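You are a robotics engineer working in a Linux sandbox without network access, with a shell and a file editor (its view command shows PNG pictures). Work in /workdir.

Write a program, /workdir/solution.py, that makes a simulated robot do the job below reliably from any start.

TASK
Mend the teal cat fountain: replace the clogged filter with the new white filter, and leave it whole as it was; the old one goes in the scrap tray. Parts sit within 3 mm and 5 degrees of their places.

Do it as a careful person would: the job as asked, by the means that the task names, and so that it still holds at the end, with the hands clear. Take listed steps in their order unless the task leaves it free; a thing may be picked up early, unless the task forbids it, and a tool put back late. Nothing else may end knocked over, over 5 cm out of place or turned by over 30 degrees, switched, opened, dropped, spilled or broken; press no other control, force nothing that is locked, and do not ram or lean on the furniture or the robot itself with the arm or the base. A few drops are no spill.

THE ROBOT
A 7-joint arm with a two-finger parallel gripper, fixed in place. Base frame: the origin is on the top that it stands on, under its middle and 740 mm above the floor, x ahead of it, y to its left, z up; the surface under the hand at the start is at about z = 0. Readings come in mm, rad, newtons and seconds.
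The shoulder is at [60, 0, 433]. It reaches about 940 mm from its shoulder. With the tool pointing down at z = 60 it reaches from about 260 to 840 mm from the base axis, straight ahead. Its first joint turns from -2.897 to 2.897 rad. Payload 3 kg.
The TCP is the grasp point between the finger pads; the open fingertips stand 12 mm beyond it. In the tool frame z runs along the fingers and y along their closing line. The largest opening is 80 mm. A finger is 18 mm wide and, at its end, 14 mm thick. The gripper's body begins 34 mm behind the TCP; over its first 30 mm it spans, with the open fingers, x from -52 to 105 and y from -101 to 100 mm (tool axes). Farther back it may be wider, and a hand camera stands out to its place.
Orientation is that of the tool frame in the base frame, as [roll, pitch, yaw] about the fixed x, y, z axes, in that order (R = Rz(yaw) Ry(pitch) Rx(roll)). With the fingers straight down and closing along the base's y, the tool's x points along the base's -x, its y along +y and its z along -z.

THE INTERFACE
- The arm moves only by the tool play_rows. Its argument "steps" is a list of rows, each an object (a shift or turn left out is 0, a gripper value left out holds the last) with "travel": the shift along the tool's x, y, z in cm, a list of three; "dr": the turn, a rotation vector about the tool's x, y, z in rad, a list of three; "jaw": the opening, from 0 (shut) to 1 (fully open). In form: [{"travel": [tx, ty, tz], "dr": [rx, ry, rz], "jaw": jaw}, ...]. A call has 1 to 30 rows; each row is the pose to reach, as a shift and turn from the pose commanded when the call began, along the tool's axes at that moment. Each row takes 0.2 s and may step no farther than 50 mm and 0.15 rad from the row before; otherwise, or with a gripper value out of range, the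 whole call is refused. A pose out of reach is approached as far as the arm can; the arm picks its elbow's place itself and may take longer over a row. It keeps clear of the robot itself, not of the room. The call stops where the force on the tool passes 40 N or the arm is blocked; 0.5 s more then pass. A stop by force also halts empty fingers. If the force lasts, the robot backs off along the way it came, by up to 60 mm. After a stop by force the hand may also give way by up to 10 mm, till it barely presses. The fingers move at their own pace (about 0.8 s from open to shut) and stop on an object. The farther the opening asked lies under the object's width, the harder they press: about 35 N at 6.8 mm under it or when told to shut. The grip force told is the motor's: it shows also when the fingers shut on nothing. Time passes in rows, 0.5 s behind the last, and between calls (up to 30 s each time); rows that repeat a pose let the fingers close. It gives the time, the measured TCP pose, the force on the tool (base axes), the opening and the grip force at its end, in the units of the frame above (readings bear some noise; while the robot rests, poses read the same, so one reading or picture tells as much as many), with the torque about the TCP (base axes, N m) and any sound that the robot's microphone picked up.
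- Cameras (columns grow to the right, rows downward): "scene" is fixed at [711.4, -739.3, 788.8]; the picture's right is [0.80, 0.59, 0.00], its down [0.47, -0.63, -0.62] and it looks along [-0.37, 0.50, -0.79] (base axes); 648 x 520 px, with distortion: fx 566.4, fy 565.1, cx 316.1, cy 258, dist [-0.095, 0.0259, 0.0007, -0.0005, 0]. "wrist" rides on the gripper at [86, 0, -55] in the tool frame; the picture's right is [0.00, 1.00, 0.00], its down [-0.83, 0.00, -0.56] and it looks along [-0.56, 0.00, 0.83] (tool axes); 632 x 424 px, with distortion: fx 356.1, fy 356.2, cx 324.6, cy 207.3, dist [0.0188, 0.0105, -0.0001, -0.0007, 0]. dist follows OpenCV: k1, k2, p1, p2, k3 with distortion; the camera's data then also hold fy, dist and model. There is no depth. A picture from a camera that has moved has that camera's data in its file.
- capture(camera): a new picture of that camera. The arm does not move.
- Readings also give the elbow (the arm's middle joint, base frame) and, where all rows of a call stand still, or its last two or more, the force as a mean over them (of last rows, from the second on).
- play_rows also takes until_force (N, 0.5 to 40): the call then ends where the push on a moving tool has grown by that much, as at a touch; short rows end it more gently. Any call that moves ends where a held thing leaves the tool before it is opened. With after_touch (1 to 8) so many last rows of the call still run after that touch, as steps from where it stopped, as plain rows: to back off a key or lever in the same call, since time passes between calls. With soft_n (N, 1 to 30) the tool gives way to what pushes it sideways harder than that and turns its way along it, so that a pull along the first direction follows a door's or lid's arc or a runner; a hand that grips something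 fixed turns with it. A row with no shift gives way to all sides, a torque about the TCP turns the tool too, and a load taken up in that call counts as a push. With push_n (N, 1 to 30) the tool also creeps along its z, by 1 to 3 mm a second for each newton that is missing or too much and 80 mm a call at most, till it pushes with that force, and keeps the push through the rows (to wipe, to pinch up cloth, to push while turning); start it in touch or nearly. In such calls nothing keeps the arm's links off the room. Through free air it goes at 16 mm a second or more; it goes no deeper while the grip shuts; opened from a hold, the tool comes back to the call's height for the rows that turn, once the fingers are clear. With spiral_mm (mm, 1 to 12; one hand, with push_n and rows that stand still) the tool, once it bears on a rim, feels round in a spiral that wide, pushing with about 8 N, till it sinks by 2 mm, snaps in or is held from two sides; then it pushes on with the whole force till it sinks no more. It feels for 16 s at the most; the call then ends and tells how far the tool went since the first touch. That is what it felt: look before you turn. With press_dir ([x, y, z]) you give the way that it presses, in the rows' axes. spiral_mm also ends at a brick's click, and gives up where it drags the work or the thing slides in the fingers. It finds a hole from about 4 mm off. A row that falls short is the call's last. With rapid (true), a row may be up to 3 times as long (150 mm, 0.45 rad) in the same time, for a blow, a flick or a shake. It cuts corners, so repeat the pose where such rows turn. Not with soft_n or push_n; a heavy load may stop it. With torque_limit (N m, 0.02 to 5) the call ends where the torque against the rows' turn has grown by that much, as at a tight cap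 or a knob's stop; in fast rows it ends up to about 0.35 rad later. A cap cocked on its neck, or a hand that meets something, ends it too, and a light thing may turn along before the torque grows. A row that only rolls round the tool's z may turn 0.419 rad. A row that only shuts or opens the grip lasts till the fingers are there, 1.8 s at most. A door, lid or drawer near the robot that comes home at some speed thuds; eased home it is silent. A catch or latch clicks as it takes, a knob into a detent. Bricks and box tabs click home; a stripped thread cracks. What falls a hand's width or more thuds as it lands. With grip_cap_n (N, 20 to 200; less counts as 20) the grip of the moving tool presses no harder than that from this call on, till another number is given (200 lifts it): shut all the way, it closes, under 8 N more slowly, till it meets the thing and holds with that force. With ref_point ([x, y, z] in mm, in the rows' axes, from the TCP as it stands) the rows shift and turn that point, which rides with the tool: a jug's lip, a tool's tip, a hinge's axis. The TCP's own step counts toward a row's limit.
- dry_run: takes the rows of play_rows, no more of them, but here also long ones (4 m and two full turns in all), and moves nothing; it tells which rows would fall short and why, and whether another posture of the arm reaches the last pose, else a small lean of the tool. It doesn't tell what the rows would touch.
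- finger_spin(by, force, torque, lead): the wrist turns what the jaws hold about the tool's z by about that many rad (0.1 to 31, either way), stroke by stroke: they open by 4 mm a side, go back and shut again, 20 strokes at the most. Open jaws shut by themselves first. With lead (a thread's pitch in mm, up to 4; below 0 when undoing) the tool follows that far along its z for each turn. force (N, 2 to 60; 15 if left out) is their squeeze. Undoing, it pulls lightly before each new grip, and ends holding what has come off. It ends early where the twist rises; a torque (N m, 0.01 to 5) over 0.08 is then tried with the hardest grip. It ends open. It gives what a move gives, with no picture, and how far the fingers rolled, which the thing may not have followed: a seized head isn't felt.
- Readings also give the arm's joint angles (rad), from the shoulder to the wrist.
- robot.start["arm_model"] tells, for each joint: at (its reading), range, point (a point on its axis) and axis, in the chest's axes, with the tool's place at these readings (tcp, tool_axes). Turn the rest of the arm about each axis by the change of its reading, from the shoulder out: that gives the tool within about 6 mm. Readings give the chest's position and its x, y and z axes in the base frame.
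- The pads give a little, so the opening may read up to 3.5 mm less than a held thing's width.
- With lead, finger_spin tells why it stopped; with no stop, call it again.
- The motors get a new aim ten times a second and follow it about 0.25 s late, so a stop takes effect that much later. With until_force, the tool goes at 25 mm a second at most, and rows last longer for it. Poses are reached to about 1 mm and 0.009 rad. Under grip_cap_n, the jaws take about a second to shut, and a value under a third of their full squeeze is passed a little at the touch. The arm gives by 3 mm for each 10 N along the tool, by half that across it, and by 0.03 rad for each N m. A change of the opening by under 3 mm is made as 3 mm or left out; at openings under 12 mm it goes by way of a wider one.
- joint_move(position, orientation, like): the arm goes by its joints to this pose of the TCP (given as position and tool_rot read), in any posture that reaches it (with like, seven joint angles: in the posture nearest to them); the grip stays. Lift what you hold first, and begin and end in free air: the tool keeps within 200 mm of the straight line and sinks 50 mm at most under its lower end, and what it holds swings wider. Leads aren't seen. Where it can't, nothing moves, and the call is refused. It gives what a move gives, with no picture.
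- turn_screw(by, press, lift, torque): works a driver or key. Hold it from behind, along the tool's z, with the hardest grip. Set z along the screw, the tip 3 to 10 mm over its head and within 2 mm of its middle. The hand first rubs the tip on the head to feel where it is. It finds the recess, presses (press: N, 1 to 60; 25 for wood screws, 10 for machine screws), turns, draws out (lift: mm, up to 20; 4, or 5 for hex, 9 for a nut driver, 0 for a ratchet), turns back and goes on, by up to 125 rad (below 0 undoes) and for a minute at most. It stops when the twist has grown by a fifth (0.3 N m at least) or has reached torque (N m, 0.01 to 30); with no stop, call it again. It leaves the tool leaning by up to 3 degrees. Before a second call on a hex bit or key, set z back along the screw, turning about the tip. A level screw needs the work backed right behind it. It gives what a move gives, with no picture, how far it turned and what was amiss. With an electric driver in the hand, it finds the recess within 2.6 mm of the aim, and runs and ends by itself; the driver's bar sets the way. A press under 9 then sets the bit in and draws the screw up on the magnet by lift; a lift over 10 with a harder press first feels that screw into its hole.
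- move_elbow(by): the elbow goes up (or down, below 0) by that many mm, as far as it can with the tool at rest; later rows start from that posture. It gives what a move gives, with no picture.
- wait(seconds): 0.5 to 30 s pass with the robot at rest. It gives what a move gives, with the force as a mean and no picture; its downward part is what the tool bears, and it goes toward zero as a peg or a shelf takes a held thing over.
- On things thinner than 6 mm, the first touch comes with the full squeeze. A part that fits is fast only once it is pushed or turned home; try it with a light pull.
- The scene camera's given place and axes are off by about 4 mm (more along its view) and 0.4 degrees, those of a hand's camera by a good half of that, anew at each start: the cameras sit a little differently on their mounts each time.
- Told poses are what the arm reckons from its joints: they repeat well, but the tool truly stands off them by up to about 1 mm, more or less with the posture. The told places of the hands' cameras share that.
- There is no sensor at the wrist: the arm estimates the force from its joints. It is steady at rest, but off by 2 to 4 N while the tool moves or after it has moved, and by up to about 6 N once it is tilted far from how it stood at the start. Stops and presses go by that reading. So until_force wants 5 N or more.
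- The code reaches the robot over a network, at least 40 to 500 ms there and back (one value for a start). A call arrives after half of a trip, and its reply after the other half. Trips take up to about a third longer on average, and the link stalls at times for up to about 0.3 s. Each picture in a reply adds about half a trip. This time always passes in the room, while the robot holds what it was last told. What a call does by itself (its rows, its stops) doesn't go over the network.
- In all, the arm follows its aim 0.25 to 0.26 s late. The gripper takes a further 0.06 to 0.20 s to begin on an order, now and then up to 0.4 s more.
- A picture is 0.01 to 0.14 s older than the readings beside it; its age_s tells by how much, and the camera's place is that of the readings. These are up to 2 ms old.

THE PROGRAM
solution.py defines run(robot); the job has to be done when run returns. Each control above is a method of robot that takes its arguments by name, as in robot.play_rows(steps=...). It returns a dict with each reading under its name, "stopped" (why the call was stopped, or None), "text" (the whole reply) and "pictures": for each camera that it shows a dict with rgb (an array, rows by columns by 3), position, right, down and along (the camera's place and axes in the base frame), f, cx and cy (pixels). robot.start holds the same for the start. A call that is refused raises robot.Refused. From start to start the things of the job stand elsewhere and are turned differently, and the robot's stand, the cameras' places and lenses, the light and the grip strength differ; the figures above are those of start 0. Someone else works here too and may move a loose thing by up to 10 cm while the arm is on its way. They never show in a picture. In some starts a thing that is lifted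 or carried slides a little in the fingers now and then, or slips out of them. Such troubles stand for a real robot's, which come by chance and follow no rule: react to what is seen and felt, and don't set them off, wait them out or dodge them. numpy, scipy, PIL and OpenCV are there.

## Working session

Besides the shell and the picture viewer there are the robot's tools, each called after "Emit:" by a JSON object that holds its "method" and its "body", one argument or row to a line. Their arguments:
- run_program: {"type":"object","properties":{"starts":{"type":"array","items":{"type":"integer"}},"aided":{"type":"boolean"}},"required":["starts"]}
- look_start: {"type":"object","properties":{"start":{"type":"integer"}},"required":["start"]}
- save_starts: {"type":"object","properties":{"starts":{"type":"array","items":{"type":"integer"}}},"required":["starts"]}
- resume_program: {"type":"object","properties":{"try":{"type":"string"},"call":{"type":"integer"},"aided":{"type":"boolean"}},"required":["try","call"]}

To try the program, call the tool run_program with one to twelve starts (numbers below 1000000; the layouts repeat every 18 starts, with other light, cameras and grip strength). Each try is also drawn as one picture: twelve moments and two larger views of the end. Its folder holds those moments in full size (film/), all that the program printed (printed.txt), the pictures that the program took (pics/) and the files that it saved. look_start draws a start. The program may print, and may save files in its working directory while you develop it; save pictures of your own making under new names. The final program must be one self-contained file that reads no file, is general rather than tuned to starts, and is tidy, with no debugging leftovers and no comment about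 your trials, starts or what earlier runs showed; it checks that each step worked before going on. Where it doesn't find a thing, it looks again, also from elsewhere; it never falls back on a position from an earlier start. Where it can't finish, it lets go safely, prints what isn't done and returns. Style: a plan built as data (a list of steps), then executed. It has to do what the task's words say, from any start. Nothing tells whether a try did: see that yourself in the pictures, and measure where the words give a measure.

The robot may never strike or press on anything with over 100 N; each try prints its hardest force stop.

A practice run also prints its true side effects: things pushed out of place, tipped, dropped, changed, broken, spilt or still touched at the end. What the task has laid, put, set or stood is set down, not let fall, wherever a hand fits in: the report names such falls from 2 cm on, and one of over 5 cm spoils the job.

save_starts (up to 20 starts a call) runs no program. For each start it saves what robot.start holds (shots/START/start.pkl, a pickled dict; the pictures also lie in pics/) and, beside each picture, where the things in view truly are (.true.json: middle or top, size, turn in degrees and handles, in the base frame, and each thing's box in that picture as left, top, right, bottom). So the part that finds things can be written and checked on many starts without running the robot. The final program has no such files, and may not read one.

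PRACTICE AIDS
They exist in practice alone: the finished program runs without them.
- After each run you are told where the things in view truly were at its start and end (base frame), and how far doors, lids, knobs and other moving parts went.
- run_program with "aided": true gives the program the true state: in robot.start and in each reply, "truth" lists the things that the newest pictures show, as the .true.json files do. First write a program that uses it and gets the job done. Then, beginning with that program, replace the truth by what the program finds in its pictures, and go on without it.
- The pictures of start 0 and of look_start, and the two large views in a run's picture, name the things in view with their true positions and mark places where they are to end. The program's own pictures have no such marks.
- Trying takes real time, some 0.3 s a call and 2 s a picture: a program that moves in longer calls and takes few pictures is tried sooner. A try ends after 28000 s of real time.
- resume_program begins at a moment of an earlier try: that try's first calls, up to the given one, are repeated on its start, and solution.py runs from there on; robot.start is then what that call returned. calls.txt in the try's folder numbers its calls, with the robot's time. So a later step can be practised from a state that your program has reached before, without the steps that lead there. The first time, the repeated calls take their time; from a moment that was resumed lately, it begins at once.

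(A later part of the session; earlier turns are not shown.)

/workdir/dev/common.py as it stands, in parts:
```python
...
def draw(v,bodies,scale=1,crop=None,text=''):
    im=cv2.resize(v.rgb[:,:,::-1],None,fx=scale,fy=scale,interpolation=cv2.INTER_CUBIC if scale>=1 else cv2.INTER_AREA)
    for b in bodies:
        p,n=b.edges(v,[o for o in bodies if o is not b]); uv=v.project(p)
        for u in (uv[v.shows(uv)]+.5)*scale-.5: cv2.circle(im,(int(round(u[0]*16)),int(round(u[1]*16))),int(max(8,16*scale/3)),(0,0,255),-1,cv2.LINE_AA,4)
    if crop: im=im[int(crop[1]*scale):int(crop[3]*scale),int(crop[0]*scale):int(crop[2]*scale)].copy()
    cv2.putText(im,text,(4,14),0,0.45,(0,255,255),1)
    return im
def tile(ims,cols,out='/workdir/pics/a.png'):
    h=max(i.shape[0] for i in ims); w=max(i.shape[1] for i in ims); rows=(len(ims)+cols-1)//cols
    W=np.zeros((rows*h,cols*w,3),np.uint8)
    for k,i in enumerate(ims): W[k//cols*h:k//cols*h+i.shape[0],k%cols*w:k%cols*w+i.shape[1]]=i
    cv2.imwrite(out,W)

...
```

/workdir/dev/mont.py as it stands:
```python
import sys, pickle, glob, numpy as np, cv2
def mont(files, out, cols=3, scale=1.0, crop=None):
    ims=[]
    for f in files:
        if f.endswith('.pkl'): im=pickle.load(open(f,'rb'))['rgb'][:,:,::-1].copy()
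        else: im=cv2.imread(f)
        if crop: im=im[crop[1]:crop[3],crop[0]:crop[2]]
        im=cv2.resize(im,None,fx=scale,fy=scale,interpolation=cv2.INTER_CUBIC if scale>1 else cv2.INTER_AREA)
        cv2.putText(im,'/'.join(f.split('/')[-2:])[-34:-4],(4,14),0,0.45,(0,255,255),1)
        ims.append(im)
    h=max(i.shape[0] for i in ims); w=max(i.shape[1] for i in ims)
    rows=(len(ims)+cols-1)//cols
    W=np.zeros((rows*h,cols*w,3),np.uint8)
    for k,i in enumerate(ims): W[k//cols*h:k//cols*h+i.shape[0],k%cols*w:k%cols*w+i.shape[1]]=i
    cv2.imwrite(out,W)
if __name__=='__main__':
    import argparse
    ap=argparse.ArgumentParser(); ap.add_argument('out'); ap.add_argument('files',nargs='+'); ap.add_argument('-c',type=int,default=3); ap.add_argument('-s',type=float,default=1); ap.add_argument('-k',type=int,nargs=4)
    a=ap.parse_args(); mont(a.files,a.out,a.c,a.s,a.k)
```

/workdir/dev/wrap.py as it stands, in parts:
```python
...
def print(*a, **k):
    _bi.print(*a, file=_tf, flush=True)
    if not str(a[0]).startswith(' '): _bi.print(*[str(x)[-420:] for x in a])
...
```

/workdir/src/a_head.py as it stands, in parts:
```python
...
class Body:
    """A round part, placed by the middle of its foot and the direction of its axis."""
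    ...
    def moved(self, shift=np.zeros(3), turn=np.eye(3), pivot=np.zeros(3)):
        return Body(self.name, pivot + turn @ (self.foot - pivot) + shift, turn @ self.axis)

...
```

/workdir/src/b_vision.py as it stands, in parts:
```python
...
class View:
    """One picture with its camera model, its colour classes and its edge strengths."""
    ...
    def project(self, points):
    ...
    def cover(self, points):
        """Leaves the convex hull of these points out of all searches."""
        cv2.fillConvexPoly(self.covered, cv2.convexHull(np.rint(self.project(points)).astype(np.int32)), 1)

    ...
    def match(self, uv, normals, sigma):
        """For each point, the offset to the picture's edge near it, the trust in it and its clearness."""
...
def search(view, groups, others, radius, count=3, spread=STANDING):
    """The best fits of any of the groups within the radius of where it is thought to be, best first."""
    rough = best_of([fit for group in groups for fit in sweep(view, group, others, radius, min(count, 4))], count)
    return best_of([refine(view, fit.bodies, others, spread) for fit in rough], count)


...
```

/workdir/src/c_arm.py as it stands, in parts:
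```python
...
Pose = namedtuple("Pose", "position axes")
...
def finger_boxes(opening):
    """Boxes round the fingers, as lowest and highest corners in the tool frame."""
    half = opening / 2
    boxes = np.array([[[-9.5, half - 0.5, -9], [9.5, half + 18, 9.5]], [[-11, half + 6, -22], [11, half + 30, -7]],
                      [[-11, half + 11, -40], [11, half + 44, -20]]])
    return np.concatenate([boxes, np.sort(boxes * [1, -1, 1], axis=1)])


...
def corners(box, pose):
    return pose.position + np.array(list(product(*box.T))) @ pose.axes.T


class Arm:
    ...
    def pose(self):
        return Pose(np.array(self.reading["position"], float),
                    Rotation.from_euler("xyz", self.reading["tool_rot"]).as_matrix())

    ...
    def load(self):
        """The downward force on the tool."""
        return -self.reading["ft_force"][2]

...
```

View /workdir/runs/022_start7/film.png

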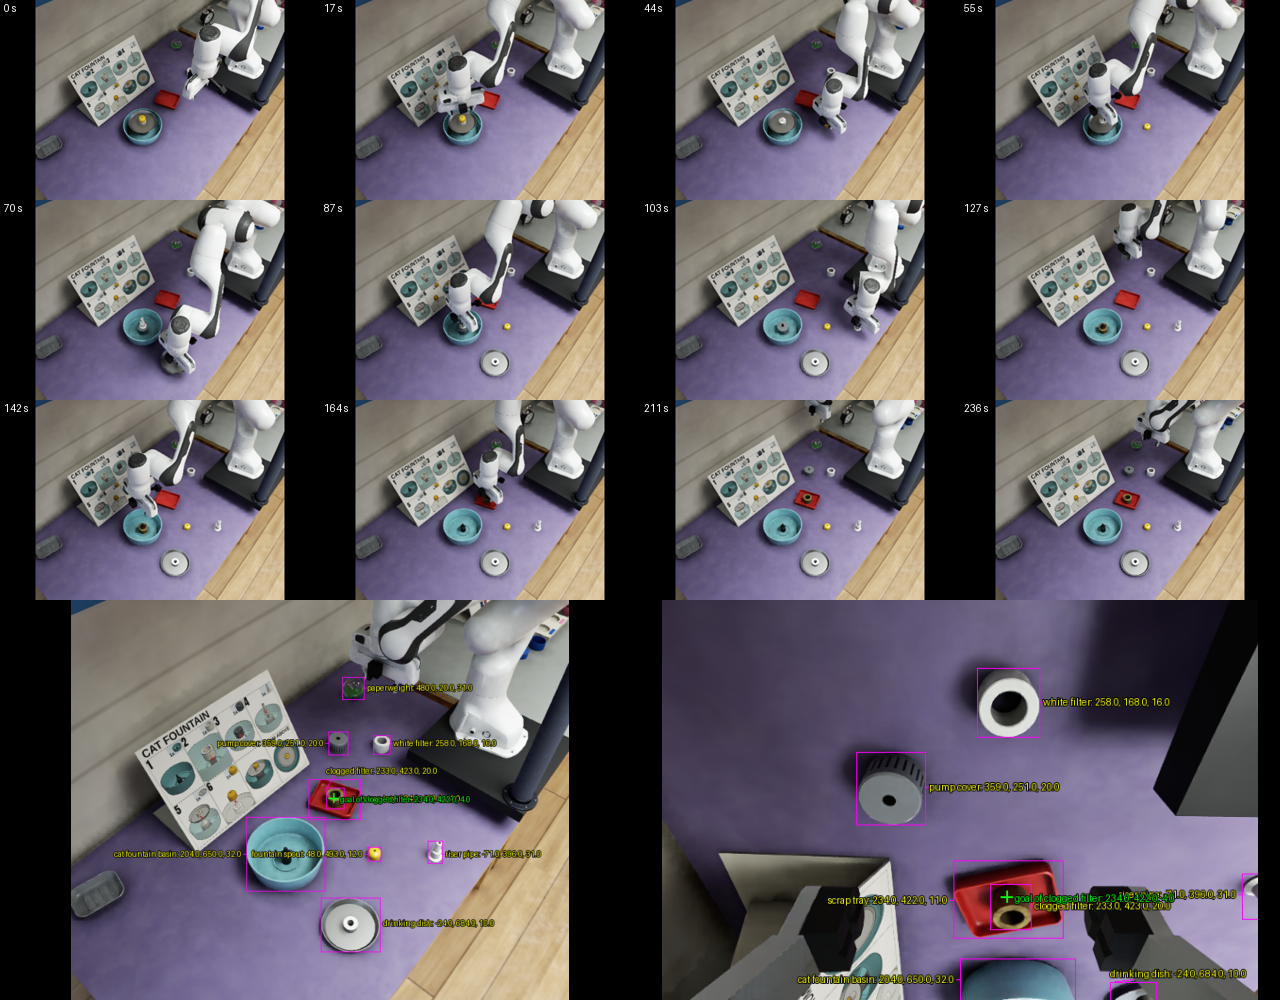

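```bash
cd /workdir && sed -n 1,9p runs/022_start7/trace.txt | cut -c1-200; grep -A40 "#84 pic" runs/022_start7/trace.txt | cut -c1-330 | head -14; grep -A16 "STEP put the clogged" runs/022_start1/trace.txt | cut -c1-200 | tail -5;  grep -B12 "STEP fit the white" runs/022_start1/trace.txt | cut -c1-200; grep -h "r750 white" runs/022*/trace.txt | cut -c1-150
```

```text
 STEP find the things
    find_leaflet [377.  579.    4.7] 0.8s
  #1 t2  n2  p [25.6, 486.4, 320.5] rot [3.14, 0.0, -3.14] q [ 1.6 -0.   0.   2.4  0.   0.8  1.6] F [ 1.5 -0.3 -0.4] w 79.9  
    search n1 r20 basin [ 35.9 487.8   0. ] tilt 0.0 head -44 col 0.00 [0.02, 0.02, 0.02] 0.2s
    search n1 r750 basin [198.8 655.2  -0. ] tilt 0.0 head 57 col 0.51 [0.7, 0.14, 0.14] 1.2s
    find_tray [229.8 428.2   0.3] 0.5s
    search n1 r750 white filter [488.8  21.1   0. ] tilt 0.0 head -5 col 0.57 [0.43, 0.3, 0.3] 0.6s
 STEP calibrate the hand camera
  #2 t9  n17  p [199.3, 655.0, 184.9] rot [3.14, -0.0, -2.98] q [ 1.4  0.7 -0.1  1.7  0.1  0.7  1.2] F [0.7 0.7 1. ] w 79.9  
  #84 pic wrist
    search n31 r276 white filter [260.3 166.2   2.1] tilt 0.8 head -131 col 1.00 [0.63, 0.39, 0.39] 16.0s
    plan_grip white filter [260.2 166.1   0. ] tilt 0.0 head 0 {'height': 28.0, 'rise': 0.0, 'slant': 0.0, 'yaw': 1.62, 'lean': 0.0} 0.0s
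  #85 t231  n20  p [288.4, 161.7, 229.9] rot [-3.14, 0.0, -1.55] q [-0.2 -0.6  1.1  3.   0.9  0.6 -1.6] F [ 1.  -1.  -0.7] w 69.8  {'out of reach, approached as far as the arm can': "row 10 (row 10: the arm would meet the robot's body; short by 11.0 mm and 0.017 rad)"}
While trying to fit the white filter: the arm did not get there (out of reach).
    plan_grip white filter [260.2 166.1   0. ] tilt 0.0 head 0 {'height': 28.0, 'rise': 0.0, 'slant': 0.0, 'yaw': 1.62, 'lean': 0.0} 0.0s
  #86 t232  n10  p [288.6, 161.7, 230.0] rot [3.14, 0.0, -1.55] q [-0.2 -0.6  1.1  3.   0.9  0.6 -1.6] F [ 1.  -1.1 -0.7] w 69.8  {'out of reach, approached as far as the arm can': "row 1 (row 1: the arm would meet the robot's body; short by 14.0 mm and 0.017 rad)"}
While trying to fit the white filter: the arm did not get there (out of reach).
    plan_grip white filter [260.2 166.1   0. ] tilt 0.0 head 0 {'height': 28.0, 'rise': 0.0, 'slant': 0.0, 'yaw': 1.62, 'lean': 0.0} 0.0s
  #87 t233  n10  p [288.6, 161.7, 230.0] rot [3.14, 0.0, -1.55] q [-0.2 -0.6  1.1  3.   0.9  0.6 -1.6] F [ 1.1 -1.1 -0.7] w 69.8  {'out of reach, approached as far as the arm can': "row 1 (row 1: the arm would meet the robot's body; short by 14.0 mm and 0.017 rad)"}
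While trying to fit the white filter: the arm did not get there (out of reach).
    plan_grip white filter [260.2 166.1   0. ] tilt 0.0 head 0 {'height': 28.0, 'rise': 0.0, 'slant': 0.0, 'yaw': 1.62, 'lean': 0.0} 0.0s
  #88 t234  n10  p [288.6, 161.7, 230.0] rot [3.14, 0.0, -1.55] q [-0.2 -0.6  1.1  3.   0.9  0.6 -1.6] F [ 1.1 -1.1 -0.7] w 69.8  {'out of reach, approached as far as the arm can': "row 1 (row 1: the arm would meet the robot's body; short by 14.0 mm and 0.017 rad)"}
While trying to fit the white filter: the arm did not get there (out of reach).
  #69 t147  n22  p [434.7, 690.4, 91.1] rot [3.14, -0.09, 1.12] q [ 0.7  1.4  0.7  1.  -0.8  0.9 -2.9] F [-2.6 -1.   1. ] w 45.4  
  #70 pic wrist
    measure_held HELD clogged filter [-0.6  0.  30.2] lean 0.6 agree 0.52 0.4s
    find_tray [432.5 711.9   0.7] 0.1s
  #71 t153  n22 {'until_force': 6} p [425.4, 697.4, 48.3] rot [3.14, -0.09, 1.12] q [ 0.8  1.5  0.6  0.8 -0.8  0.9 -2.9] F [-2.5  0.   0.7] w 45.4  
  #68 t142  n22  p [375.0, 628.7, 121.0] rot [-3.1, 0.0, -0.45] q [ 0.7  1.   0.5  1.5 -0.6  0.7 -1.3] F [-2.8 -2.9 -0.3] w 45.4  
  #69 t147  n22  p [434.7, 690.4, 91.1] rot [3.14, -0.09, 1.12] q [ 0.7  1.4  0.7  1.  -0.8  0.9 -2.9] F [-2.6 -1.   1. ] w 45.4  
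  #70 pic wrist
    measure_held HELD clogged filter [-0.6  0.  30.2] lean 0.6 agree 0.52 0.4s
    find_tray [432.5 711.9   0.7] 0.1s
  #71 t153  n22 {'until_force': 6} p [425.4, 697.4, 48.3] rot [3.14, -0.09, 1.12] q [ 0.8  1.5  0.6  0.8 -0.8  0.9 -2.9] F [-2.5  0.   0.7] w 45.4  
  #72 t155  n6 {'until_force': 6} p [425.7, 697.6, 34.6] rot [3.14, -0.09, 1.12] q [ 0.8  1.5  0.6  0.7 -0.8  0.9 -3. ] F [-1.9 -1.1  5.4] w 45.4  
    lower short -1.7 0.0s
  #73 t156  n2  p [424.7, 697.5, 33.6] rot [3.14, -0.09, 1.12] q [ 0.8  1.5  0.6  0.8 -0.8  0.9 -2.9] F [-1.1 -1.7  2.7] w 59.4  
  #74 t157  n3  p [423.2, 693.3, 83.0] rot [3.14, -0.09, 1.12] q [ 0.7  1.4  0.6  1.  -0.8  0.9 -2.9] F [-1.8 -1.8 -0.1] w 59.4  
  #75 pic wrist
    search n2 r20 clogged filter [425.1 700.1   5. ] tilt 0.2 head 69 col 0.96 [0.61, 0.61, 0.51] 0.2s
 STEP fit the white filter
    search n1 r750 white filter [ 458.5 -276.9   -0. ] tilt 0.0 head -45 col 0.99 [0.8, 0.37, 0.32] 1.0s
    search n1 r750 white filter [569.1 564.    0. ] tilt 0.0 head 29 col 1.00 [0.78, 0.3, 0.28] 1.0s
    search n1 r750 white filter [350.6 636.4   0. ] tilt 0.0 head 12 col 1.00 [0.74, 0.0, 0.0] 0.8s
    search n1 r750 white filter [ 58.6 373.1  -0. ] tilt 0.0 head 110 col 0.95 [0.76, 0.31, 0.27] 0.4s
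    search n1 r750 white filter [458.8 504.5  -0. ] tilt 0.0 head 35 col 1.00 [0.71, 0.38, 0.35] 0.8s
    search n1 r750 white filter [518.1 440.3   0. ] tilt 0.0 head 44 col 1.00 [0.8, 0.35, 0.0] 1.1s
    search n1 r750 white filter [432.6 479.2   0. ] tilt 0.0 head 7 col 1.00 [0.75, 0.36, 0.31] 0.8s
    search n1 r750 white filter [145.1 304.6  -0. ] tilt 0.0 head 115 col 1.00 [0.68, 0.32, 0.28] 0.7s
    search n1 r750 white filter [615.6  79.1  -0. ] tilt 0.0 head -19 col 1.00 [0.69, 0.38, 0.27] 0.7s
    search n1 r750 white filter [530.8 631.1  -0. ] tilt 0.0 head -94 col 1.00 [0.82, 0.45, 0.37] 0.7s
    search n1 r750 white filter [488.8  21.1   0. ] tilt 0.0 head -5 col 0.57 [0.43, 0.3, 0.3] 0.6s
    search n1 r750 white filter [737.4  29.3   0. ] tilt 0.0 head -40 col 1.00 [0.76, 0.43, 0.3] 1.1s
```

```bash
cd /workdir && python dev/mont.py pics/a.png $(for s in 0 1 2 3 4 5 6 7 8 9 10 11 12 13 14 15 16 17; do echo shots/$s/pics/000_scene.png; done) -c 5 -s 0.6
```

```text
(no output)
```

View /workdir/pics/a.png

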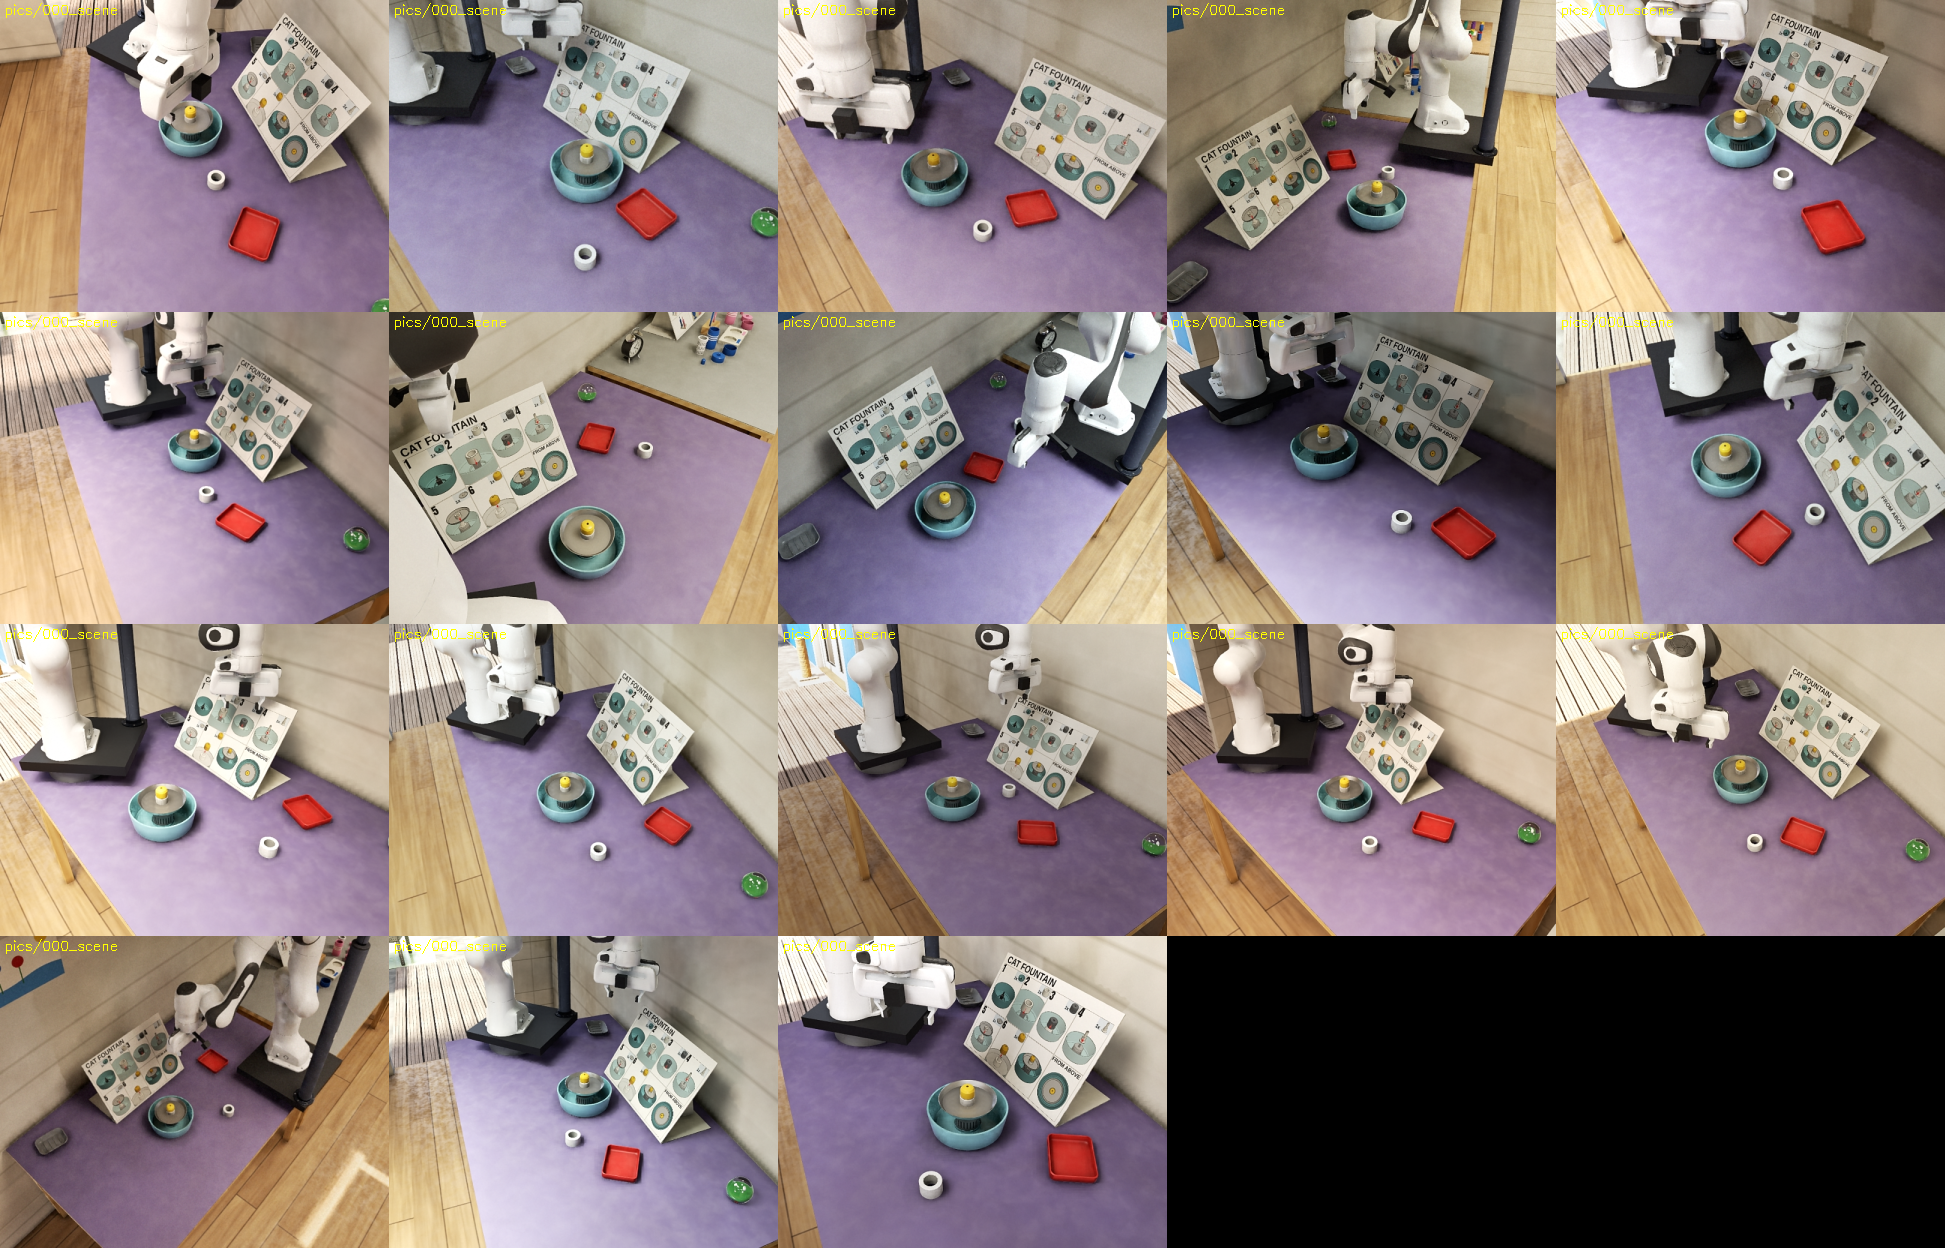

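```bash
cd /workdir && cat > dev/sumr.py <<'E'
import sys,glob,re,pickle,numpy as np
for r in sorted(glob.glob(f'/workdir/runs/{sys.argv[1]}_*'),key=lambda r:int(r.split('start')[1])):
    L=open(r+'/trace.txt').read().split('\n'); out=[]; mq=0
    for l in L:
        if l.startswith(' STEP'): out.append('|'+l.split()[-1][:2] if 'put the' not in l else '|scr')
        elif l.startswith('  #') and ' pic ' not in l:
            h=re.search(r"'heard': '([^']*)'",l); n=re.search(r' n(\d+) ',l).group(1)
            q=[float(x) for x in re.search(r' q \[([^\]]*)\]',l).group(1).split()]; mq=max(mq,abs(q[2]),abs(q[4]))
            if 'push_n' in l:
                w=re.search(r"first touch': \[([^\]]*)\]",l); out.append('SP%s(%s)'%(re.search(r"push_n': (\d+)",l).group(1),w.group(1).replace(' ','') if w else ''))
            if h and not(h.group(1)=='pop' and n=='6'): out.append(h.group(1)+('@n'+n if 'pop' in h.group(1) else ''))
            if 'leant' in l: out.append('LEANT')
            if 'out of reach' in l: out.append('OOR')
        elif 'lower short' in l:
            v=float(l.split()[2])
            if v>1.9: out.append('s%.0f'%v)
        elif 'HELD' in l:
            m=re.search(r'\[([^\]]*)\] lean (\S+) agree (\S+)',l); f=[float(x) for x in m.group(1).split()]
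            if abs(float(m.group(2)))>2 or float(m.group(3))<0.42 or abs(f[0])>2.5 or min(abs(f[2]-g) for g in (14,16,28,29,30,42))>2.5: out.append('H%s/%s/%s'%(f,m.group(2),m.group(3)))
        elif l and not l.startswith(' ') and not l.startswith('The fountain is'): out.append('!!'+l.split(':')[-1][-40:])
    print(r.split('_')[-1],'q%.1f'%mq,' '.join(out[2:]))
E
python dev/sumr.py 022; grep -A32 "STEP take off the riser" runs/022_start16/trace.txt | tail -22 | cut -c1-250
```

```text
start0 q0.8 |sp pop@n2 |di |pi |co |scr |fi H[-0.8, 0.2, 28.8]/0.0/0.41 |co snap |pi snap |di |sp s2 SP16(-0.3,0.2,-1.1) snap |cl
start1 q0.8 |sp |di |pi |co |scr |fi |co SP16(0.2,-1.3,0.1) SP24(-0.2,-1.4,-1.3) snap |pi SP16(0.0,-1.1,-1.3) snap |di |sp s10 SP16(-0.1,0.0,-1.3) snap |cl
start2 q1.0 |sp |di |pi |co |scr |fi |co SP16(-0.2,-0.3,-0.9) snap |pi SP16(-0.2,-0.1,-1.1) snap |di |sp SP16(0.0,-1.1,0.3) SP24(-1.1,-1.0,-1.6) snap |cl
start3 q1.9 |sp |di |pi |co |scr |fi |co SP16(0.3,-1.7,-1.1) snap |pi SP16(-0.1,-1.3,-1.1) snap |di |sp s10 SP16(-0.6,-0.8,-9.7) snap |cl
start5 q0.7 !!fountain was not where it had been seen. |sp |di |pi |co |scr |fi |co SP16(-0.3,-0.2,-0.9) snap |pi SP16(-1.0,-1.1,-1.1) snap |di |sp SP16(-0.3,-0.6,-1.0) snap |cl
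start6 q0.4 |sp |di H[-0.6, 0.1, 18.7]/-0.1/0.79 |pi |co |scr |fi H[6.0, 0.4, 26.8]/11.5/0.62 |co SP16(-1.1,-1.3,0.1) SP24(-0.1,-0.3,-1.0) snap |pi H[-0.4, -0.5, 55.3]/0.0/0.58 SP16(0.2,-0.2,-1.0) snap |di |sp SP16(-0.1,-0.6,-1.0) snap |cl
start7 q1.1 |sp |di |pi |co |scr H[0.7, 0.1, 33.4]/0.1/0.56 |fi OOR !!he arm did not get there (out of reach). OOR !!he arm did not get there (out of reach). OOR !!he arm did not get there (out of reach). OOR !!he arm did not get there (out of reach). OOR !!he arm did not get there (out of reach). !!ish; fit the spout; take the hand clear.
start8 q0.3 |sp |di H[-0.0, -0.3, 19.4]/-0.1/0.84 |pi |co |scr |fi |co SP16(-0.2,0.0,-1.2) snap |pi SP16(-0.3,-1.9,0.1) SP24(-0.8,0.6,-1.3) snap |di |sp snap |cl
start10 q0.7 |sp |di |pi |co |scr |fi |co SP16(-0.8,-1.3,0.1) SP24(-0.2,0.0,-1.2) snap |pi SP16(0.5,-1.8,-1.1) snap |di |sp SP16(0.4,-0.7,0.1) SP24(-0.5,0.3,-1.0) snap |cl
start15 q1.3 |sp |di |pi |co |scr |fi |co SP16(0.4,-1.1,0.0) SP24(-0.5,-1.0,-1.1) snap |pi SP16(0.0,-1.3,-1.1) snap |di |sp s11 SP16(-0.6,-1.3,-10.4) snap |cl
start16 q0.7 |sp |di |pi !!e riser pipe slipped out of the fingers. |co |scr |fi H[0.6, 0.1, 26.8]/0.3/0.41 |co SP16(0.3,-1.4,0.0) SP24(-0.7,-0.3,-1.1) snap |pi SP16(-0.8,1.0,-0.2) SP24(0.9,-1.1,-1.9) snap |di |sp SP16(-0.2,-1.3,-1.1) snap |cl
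start17 q0.8 |sp |di |pi |co |scr |fi |co SP16(0.4,-1.6,0.0) SP24(-1.3,-0.5,-1.1) snap |pi SP16(0.7,-1.6,-1.2) snap |di |sp SP16(0.0,-0.6,-1.0) snap |cl
    free_spot (array([599.8, 419.8,   0. ]), np.float64(0.0)) 0.0s
  #41 t91  n22  p [384.8, 464.5, 136.1] rot [3.14, -0.0, -1.99] q [ 0.9  0.6  0.1  2.1 -0.1  0.5 -0.1] F [ 0.5  1.  -0.3] w 0.0 stopped in row 10: the held thing left the tool; the commanded pose is now the measured one 
While trying to take off the riser pipe: the riser pipe slipped out of the fingers.
  #42 t93  n9  p [385.2, 465.3, 229.8] rot [-3.14, 0.0, -2.18] q [ 0.9  0.4  0.1  2.2 -0.1  0.6  0. ] F [0.9 0.9 1.4] w 80.0  
  #43 pic wrist
    search n30 r276 riser pipe [319.1 460.5   6.4] tilt 0.4 head 120 col 1.00 [0.65, 0.38, 0.35] 19.0s
    search n10 r6 riser pipe [266.5 453.5  55.7] tilt 4.6 head 166 col 0.89 [0.15, 0.14, 0.13] 0.2s
    plan_grip riser pipe [319.1 460.5   6.4] tilt 0.4 head 120 {'height': 42.0, 'rise': 0.0, 'slant': 0.0, 'yaw': 0.1, 'lean': 0.0} 0.0s
  #44 t117  n17  p [319.1, 460.9, 98.6] rot [3.14, 0.0, -3.04] q [ 1.1  0.6  0.   2.2 -0.   0.3  1. ] F [ 0.1 -0.6  0.4] w 37.4  
  #45 pic wrist
    search n2 r20 riser pipe [319.4 460.6   7.5] tilt 0.2 head -177 col 0.93 [0.69, 0.68, 0.53] 0.2s
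  #46 t120  n11 {'until_force': 6} p [319.2, 460.1, 49.2] rot [3.14, 0.0, -3.04] q [ 1.1  0.7  0.   2.2 -0.   0.2  1. ] F [0.8 0.3 0.4] w 37.4  
  #47 t122  n2  p [319.1, 460.0, 49.2] rot [3.14, 0.0, -3.04] q [ 1.1  0.7  0.   2.2 -0.   0.2  1. ] F [0.9 0.4 0.4] w 16.5  
  #48 t124  n2  p [319.1, 460.0, 49.1] rot [3.14, 0.0, -3.04] q [ 1.1  0.7  0.   2.2 -0.   0.2  1. ] F [1.2 0.6 0.8] w 13.3  
  #49 t124  n2  p [319.2, 460.0, 49.1] rot [3.14, 0.0, -3.04] q [ 1.1  0.7  0.   2.2 -0.   0.2  1. ] F [1.2 0.6 0.8] w 13.3  
  #50 t126  n6  p [318.5, 460.6, 57.4] rot [3.14, 0.0, -3.04] q [ 1.1  0.7  0.   2.2 -0.   0.2  1. ] F [ 0.5 -0.7  1.1] w 13.3  
    free_spot (array([599.8, 419.8,   0. ]), np.float64(0.0)) 0.0s
  #51 t131  n21  p [599.7, 420.4, 66.9] rot [3.14, -0.0, -1.99] q [ 0.5  1.   0.1  1.5 -0.2  0.6 -0.4] F [ 0.7  0.  -0.5] w 13.3  
  #52 pic wrist
    measure_held HELD riser pipe [ 0.2  0.  41.6] lean -0.2 agree 0.61 0.4s
  #53 t135  n12 {'until_force': 6} p [600.7, 420.5, 42.5] rot [3.14, -0.0, -1.99] q [ 0.5  1.   0.1  1.5 -0.2  0.6 -0.4] F [ 0.4 -0.3  1.9] w 13.3 stopped in row 12: touch 
    lower short 0.9 0.0s
```

```bash
cd /workdir && cat >> dev/common.py <<'E'

import re
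def runlog(run):
    """[(call number, View with .pose/.width/.truth, trace lines that follow)] of a run's wrist pictures, and its mount"""
    log=pickle.load(open(f'/workdir/runs/{run}/log.pkl','rb'))
    T=open(f'/workdir/runs/{run}/trace.txt').read().split('\n')
    cal=[re.match(r'\s+calibrate (\S+) \[([^\]]*)\] \[([^\]]*)\]',l) for l in T]; cal=max((c for c in cal if c),key=lambda c:float(c.group(1)))
    mount=np.r_[[float(x) for x in cal.group(2).split()],np.radians([float(x)/10 for x in cal.group(3).split()])]
    files=sorted(f for f in glob.glob(f'/workdir/runs/{run}/pics/*.png'))[2:]
    caps=[i for i,c in enumerate(log) if c[0]=='capture']
    out=[]
    for i,f in zip(caps,files):
        k=next(n for n,l in enumerate(T) if l.startswith('  #%d pic'%i)); lines=[]
        for l in T[k+1:]:
            if l.startswith('  #'): break
            lines.append(l)
        r=next(c[2] for c in log[i::-1] if 'position' in c[2])
        out.append(dict(n=i,file=f,lines=lines,reading=r,truth=log[i][2].get('truth'),cam=log[i][1]['camera'],mount=mount))
    return out
def view_of(e):
    d=json.load(open(e['file'][:-4]+'.json')); d['rgb']=cv2.imread(e['file'])[:,:,::-1]
    v=View(d,e['mount']*(e['cam']=='wrist')); r=e['reading']
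    v.pose=Pose(np.array(r['position']),Rotation.from_euler('xyz',r['tool_rot']).as_matrix())
    for box in finger_boxes(r['width']): v.cover(corners(box,v.pose))
    return v
def nums(s): return np.array([float(x) for x in re.search(r'\[([^\]]*)\]',s).group(1).split()])
E
cat > dev/sp1.py <<'E'
from common import *
ims=[]
for run in ('022_start3','022_start15','022_start1'):
    for e in runlog(run):
        for l in e['lines']:
            if 'HELD spout' in l and any('basin' in x for x in e['lines']):
                v=view_of(e); b=Body('spout',nums(l),[0,0,-1]).moved(v.pose.position,v.pose.axes); c=v.project(b.middle).astype(int)
                ims.append(draw(v,[b],3,(c[0]-85,c[1]-85,c[0]+85,c[1]+85),run))
            if 'r20 spout' in l and len(ims)%2==0:
                v=view_of(e); b=Body('spout',nums(l)); c=v.project(b.middle).astype(int)
                ims.append(draw(v,[b],4,(c[0]-64,c[1]-64,c[0]+64,c[1]+64),run))
tile(ims,3)
E
PYTHONPATH=$PYTHONPATH:dev python dev/sp1.py; grep -A12 "STEP take off the spout" runs/022_start0/trace.txt | cut -c1-200 | tail -6
```

```text
  #11 t33  n2  p [300.1, -180.3, 109.6] rot [3.14, 0.0, 2.5] q [-0.7  0.3  0.1  2.9  0.2 -0.1 -0.1] F [-0.9  2.8  0.3] w 33.9  
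  #12 t34  n2  p [300.1, -180.4, 109.6] rot [3.14, 0.0, 2.5] q [-0.7  0.3  0.1  2.9  0.2 -0.1 -0.1] F [-1.2  2.4  0. ] w 31.1  {'heard': 'pop'}
  #13 t35  n2  p [300.1, -180.4, 109.5] rot [3.14, 0.0, 2.5] q [-0.7  0.3  0.1  2.9  0.2 -0.1 -0.1] F [-1.   2.5  0.1] w 31.1  
  #14 t37  n6  p [300.2, -180.4, 117.6] rot [3.14, 0.0, 2.5] q [-0.7  0.3  0.1  3.   0.2 -0.1 -0.1] F [-1.2  3.3 -0.1] w 31.1  
    free_spot (array([ 216., -396.,    0.]), np.float64(0.0)) 0.7s
  #15 t42  n19  p [216.1, -396.3, 39.4] rot [-3.14, -0.0, 2.5] q [-1.1  0.7 -0.   2.5  0.2 -0.  -0.7] F [-0.2  2.2 -1.1] w 31.1  
```

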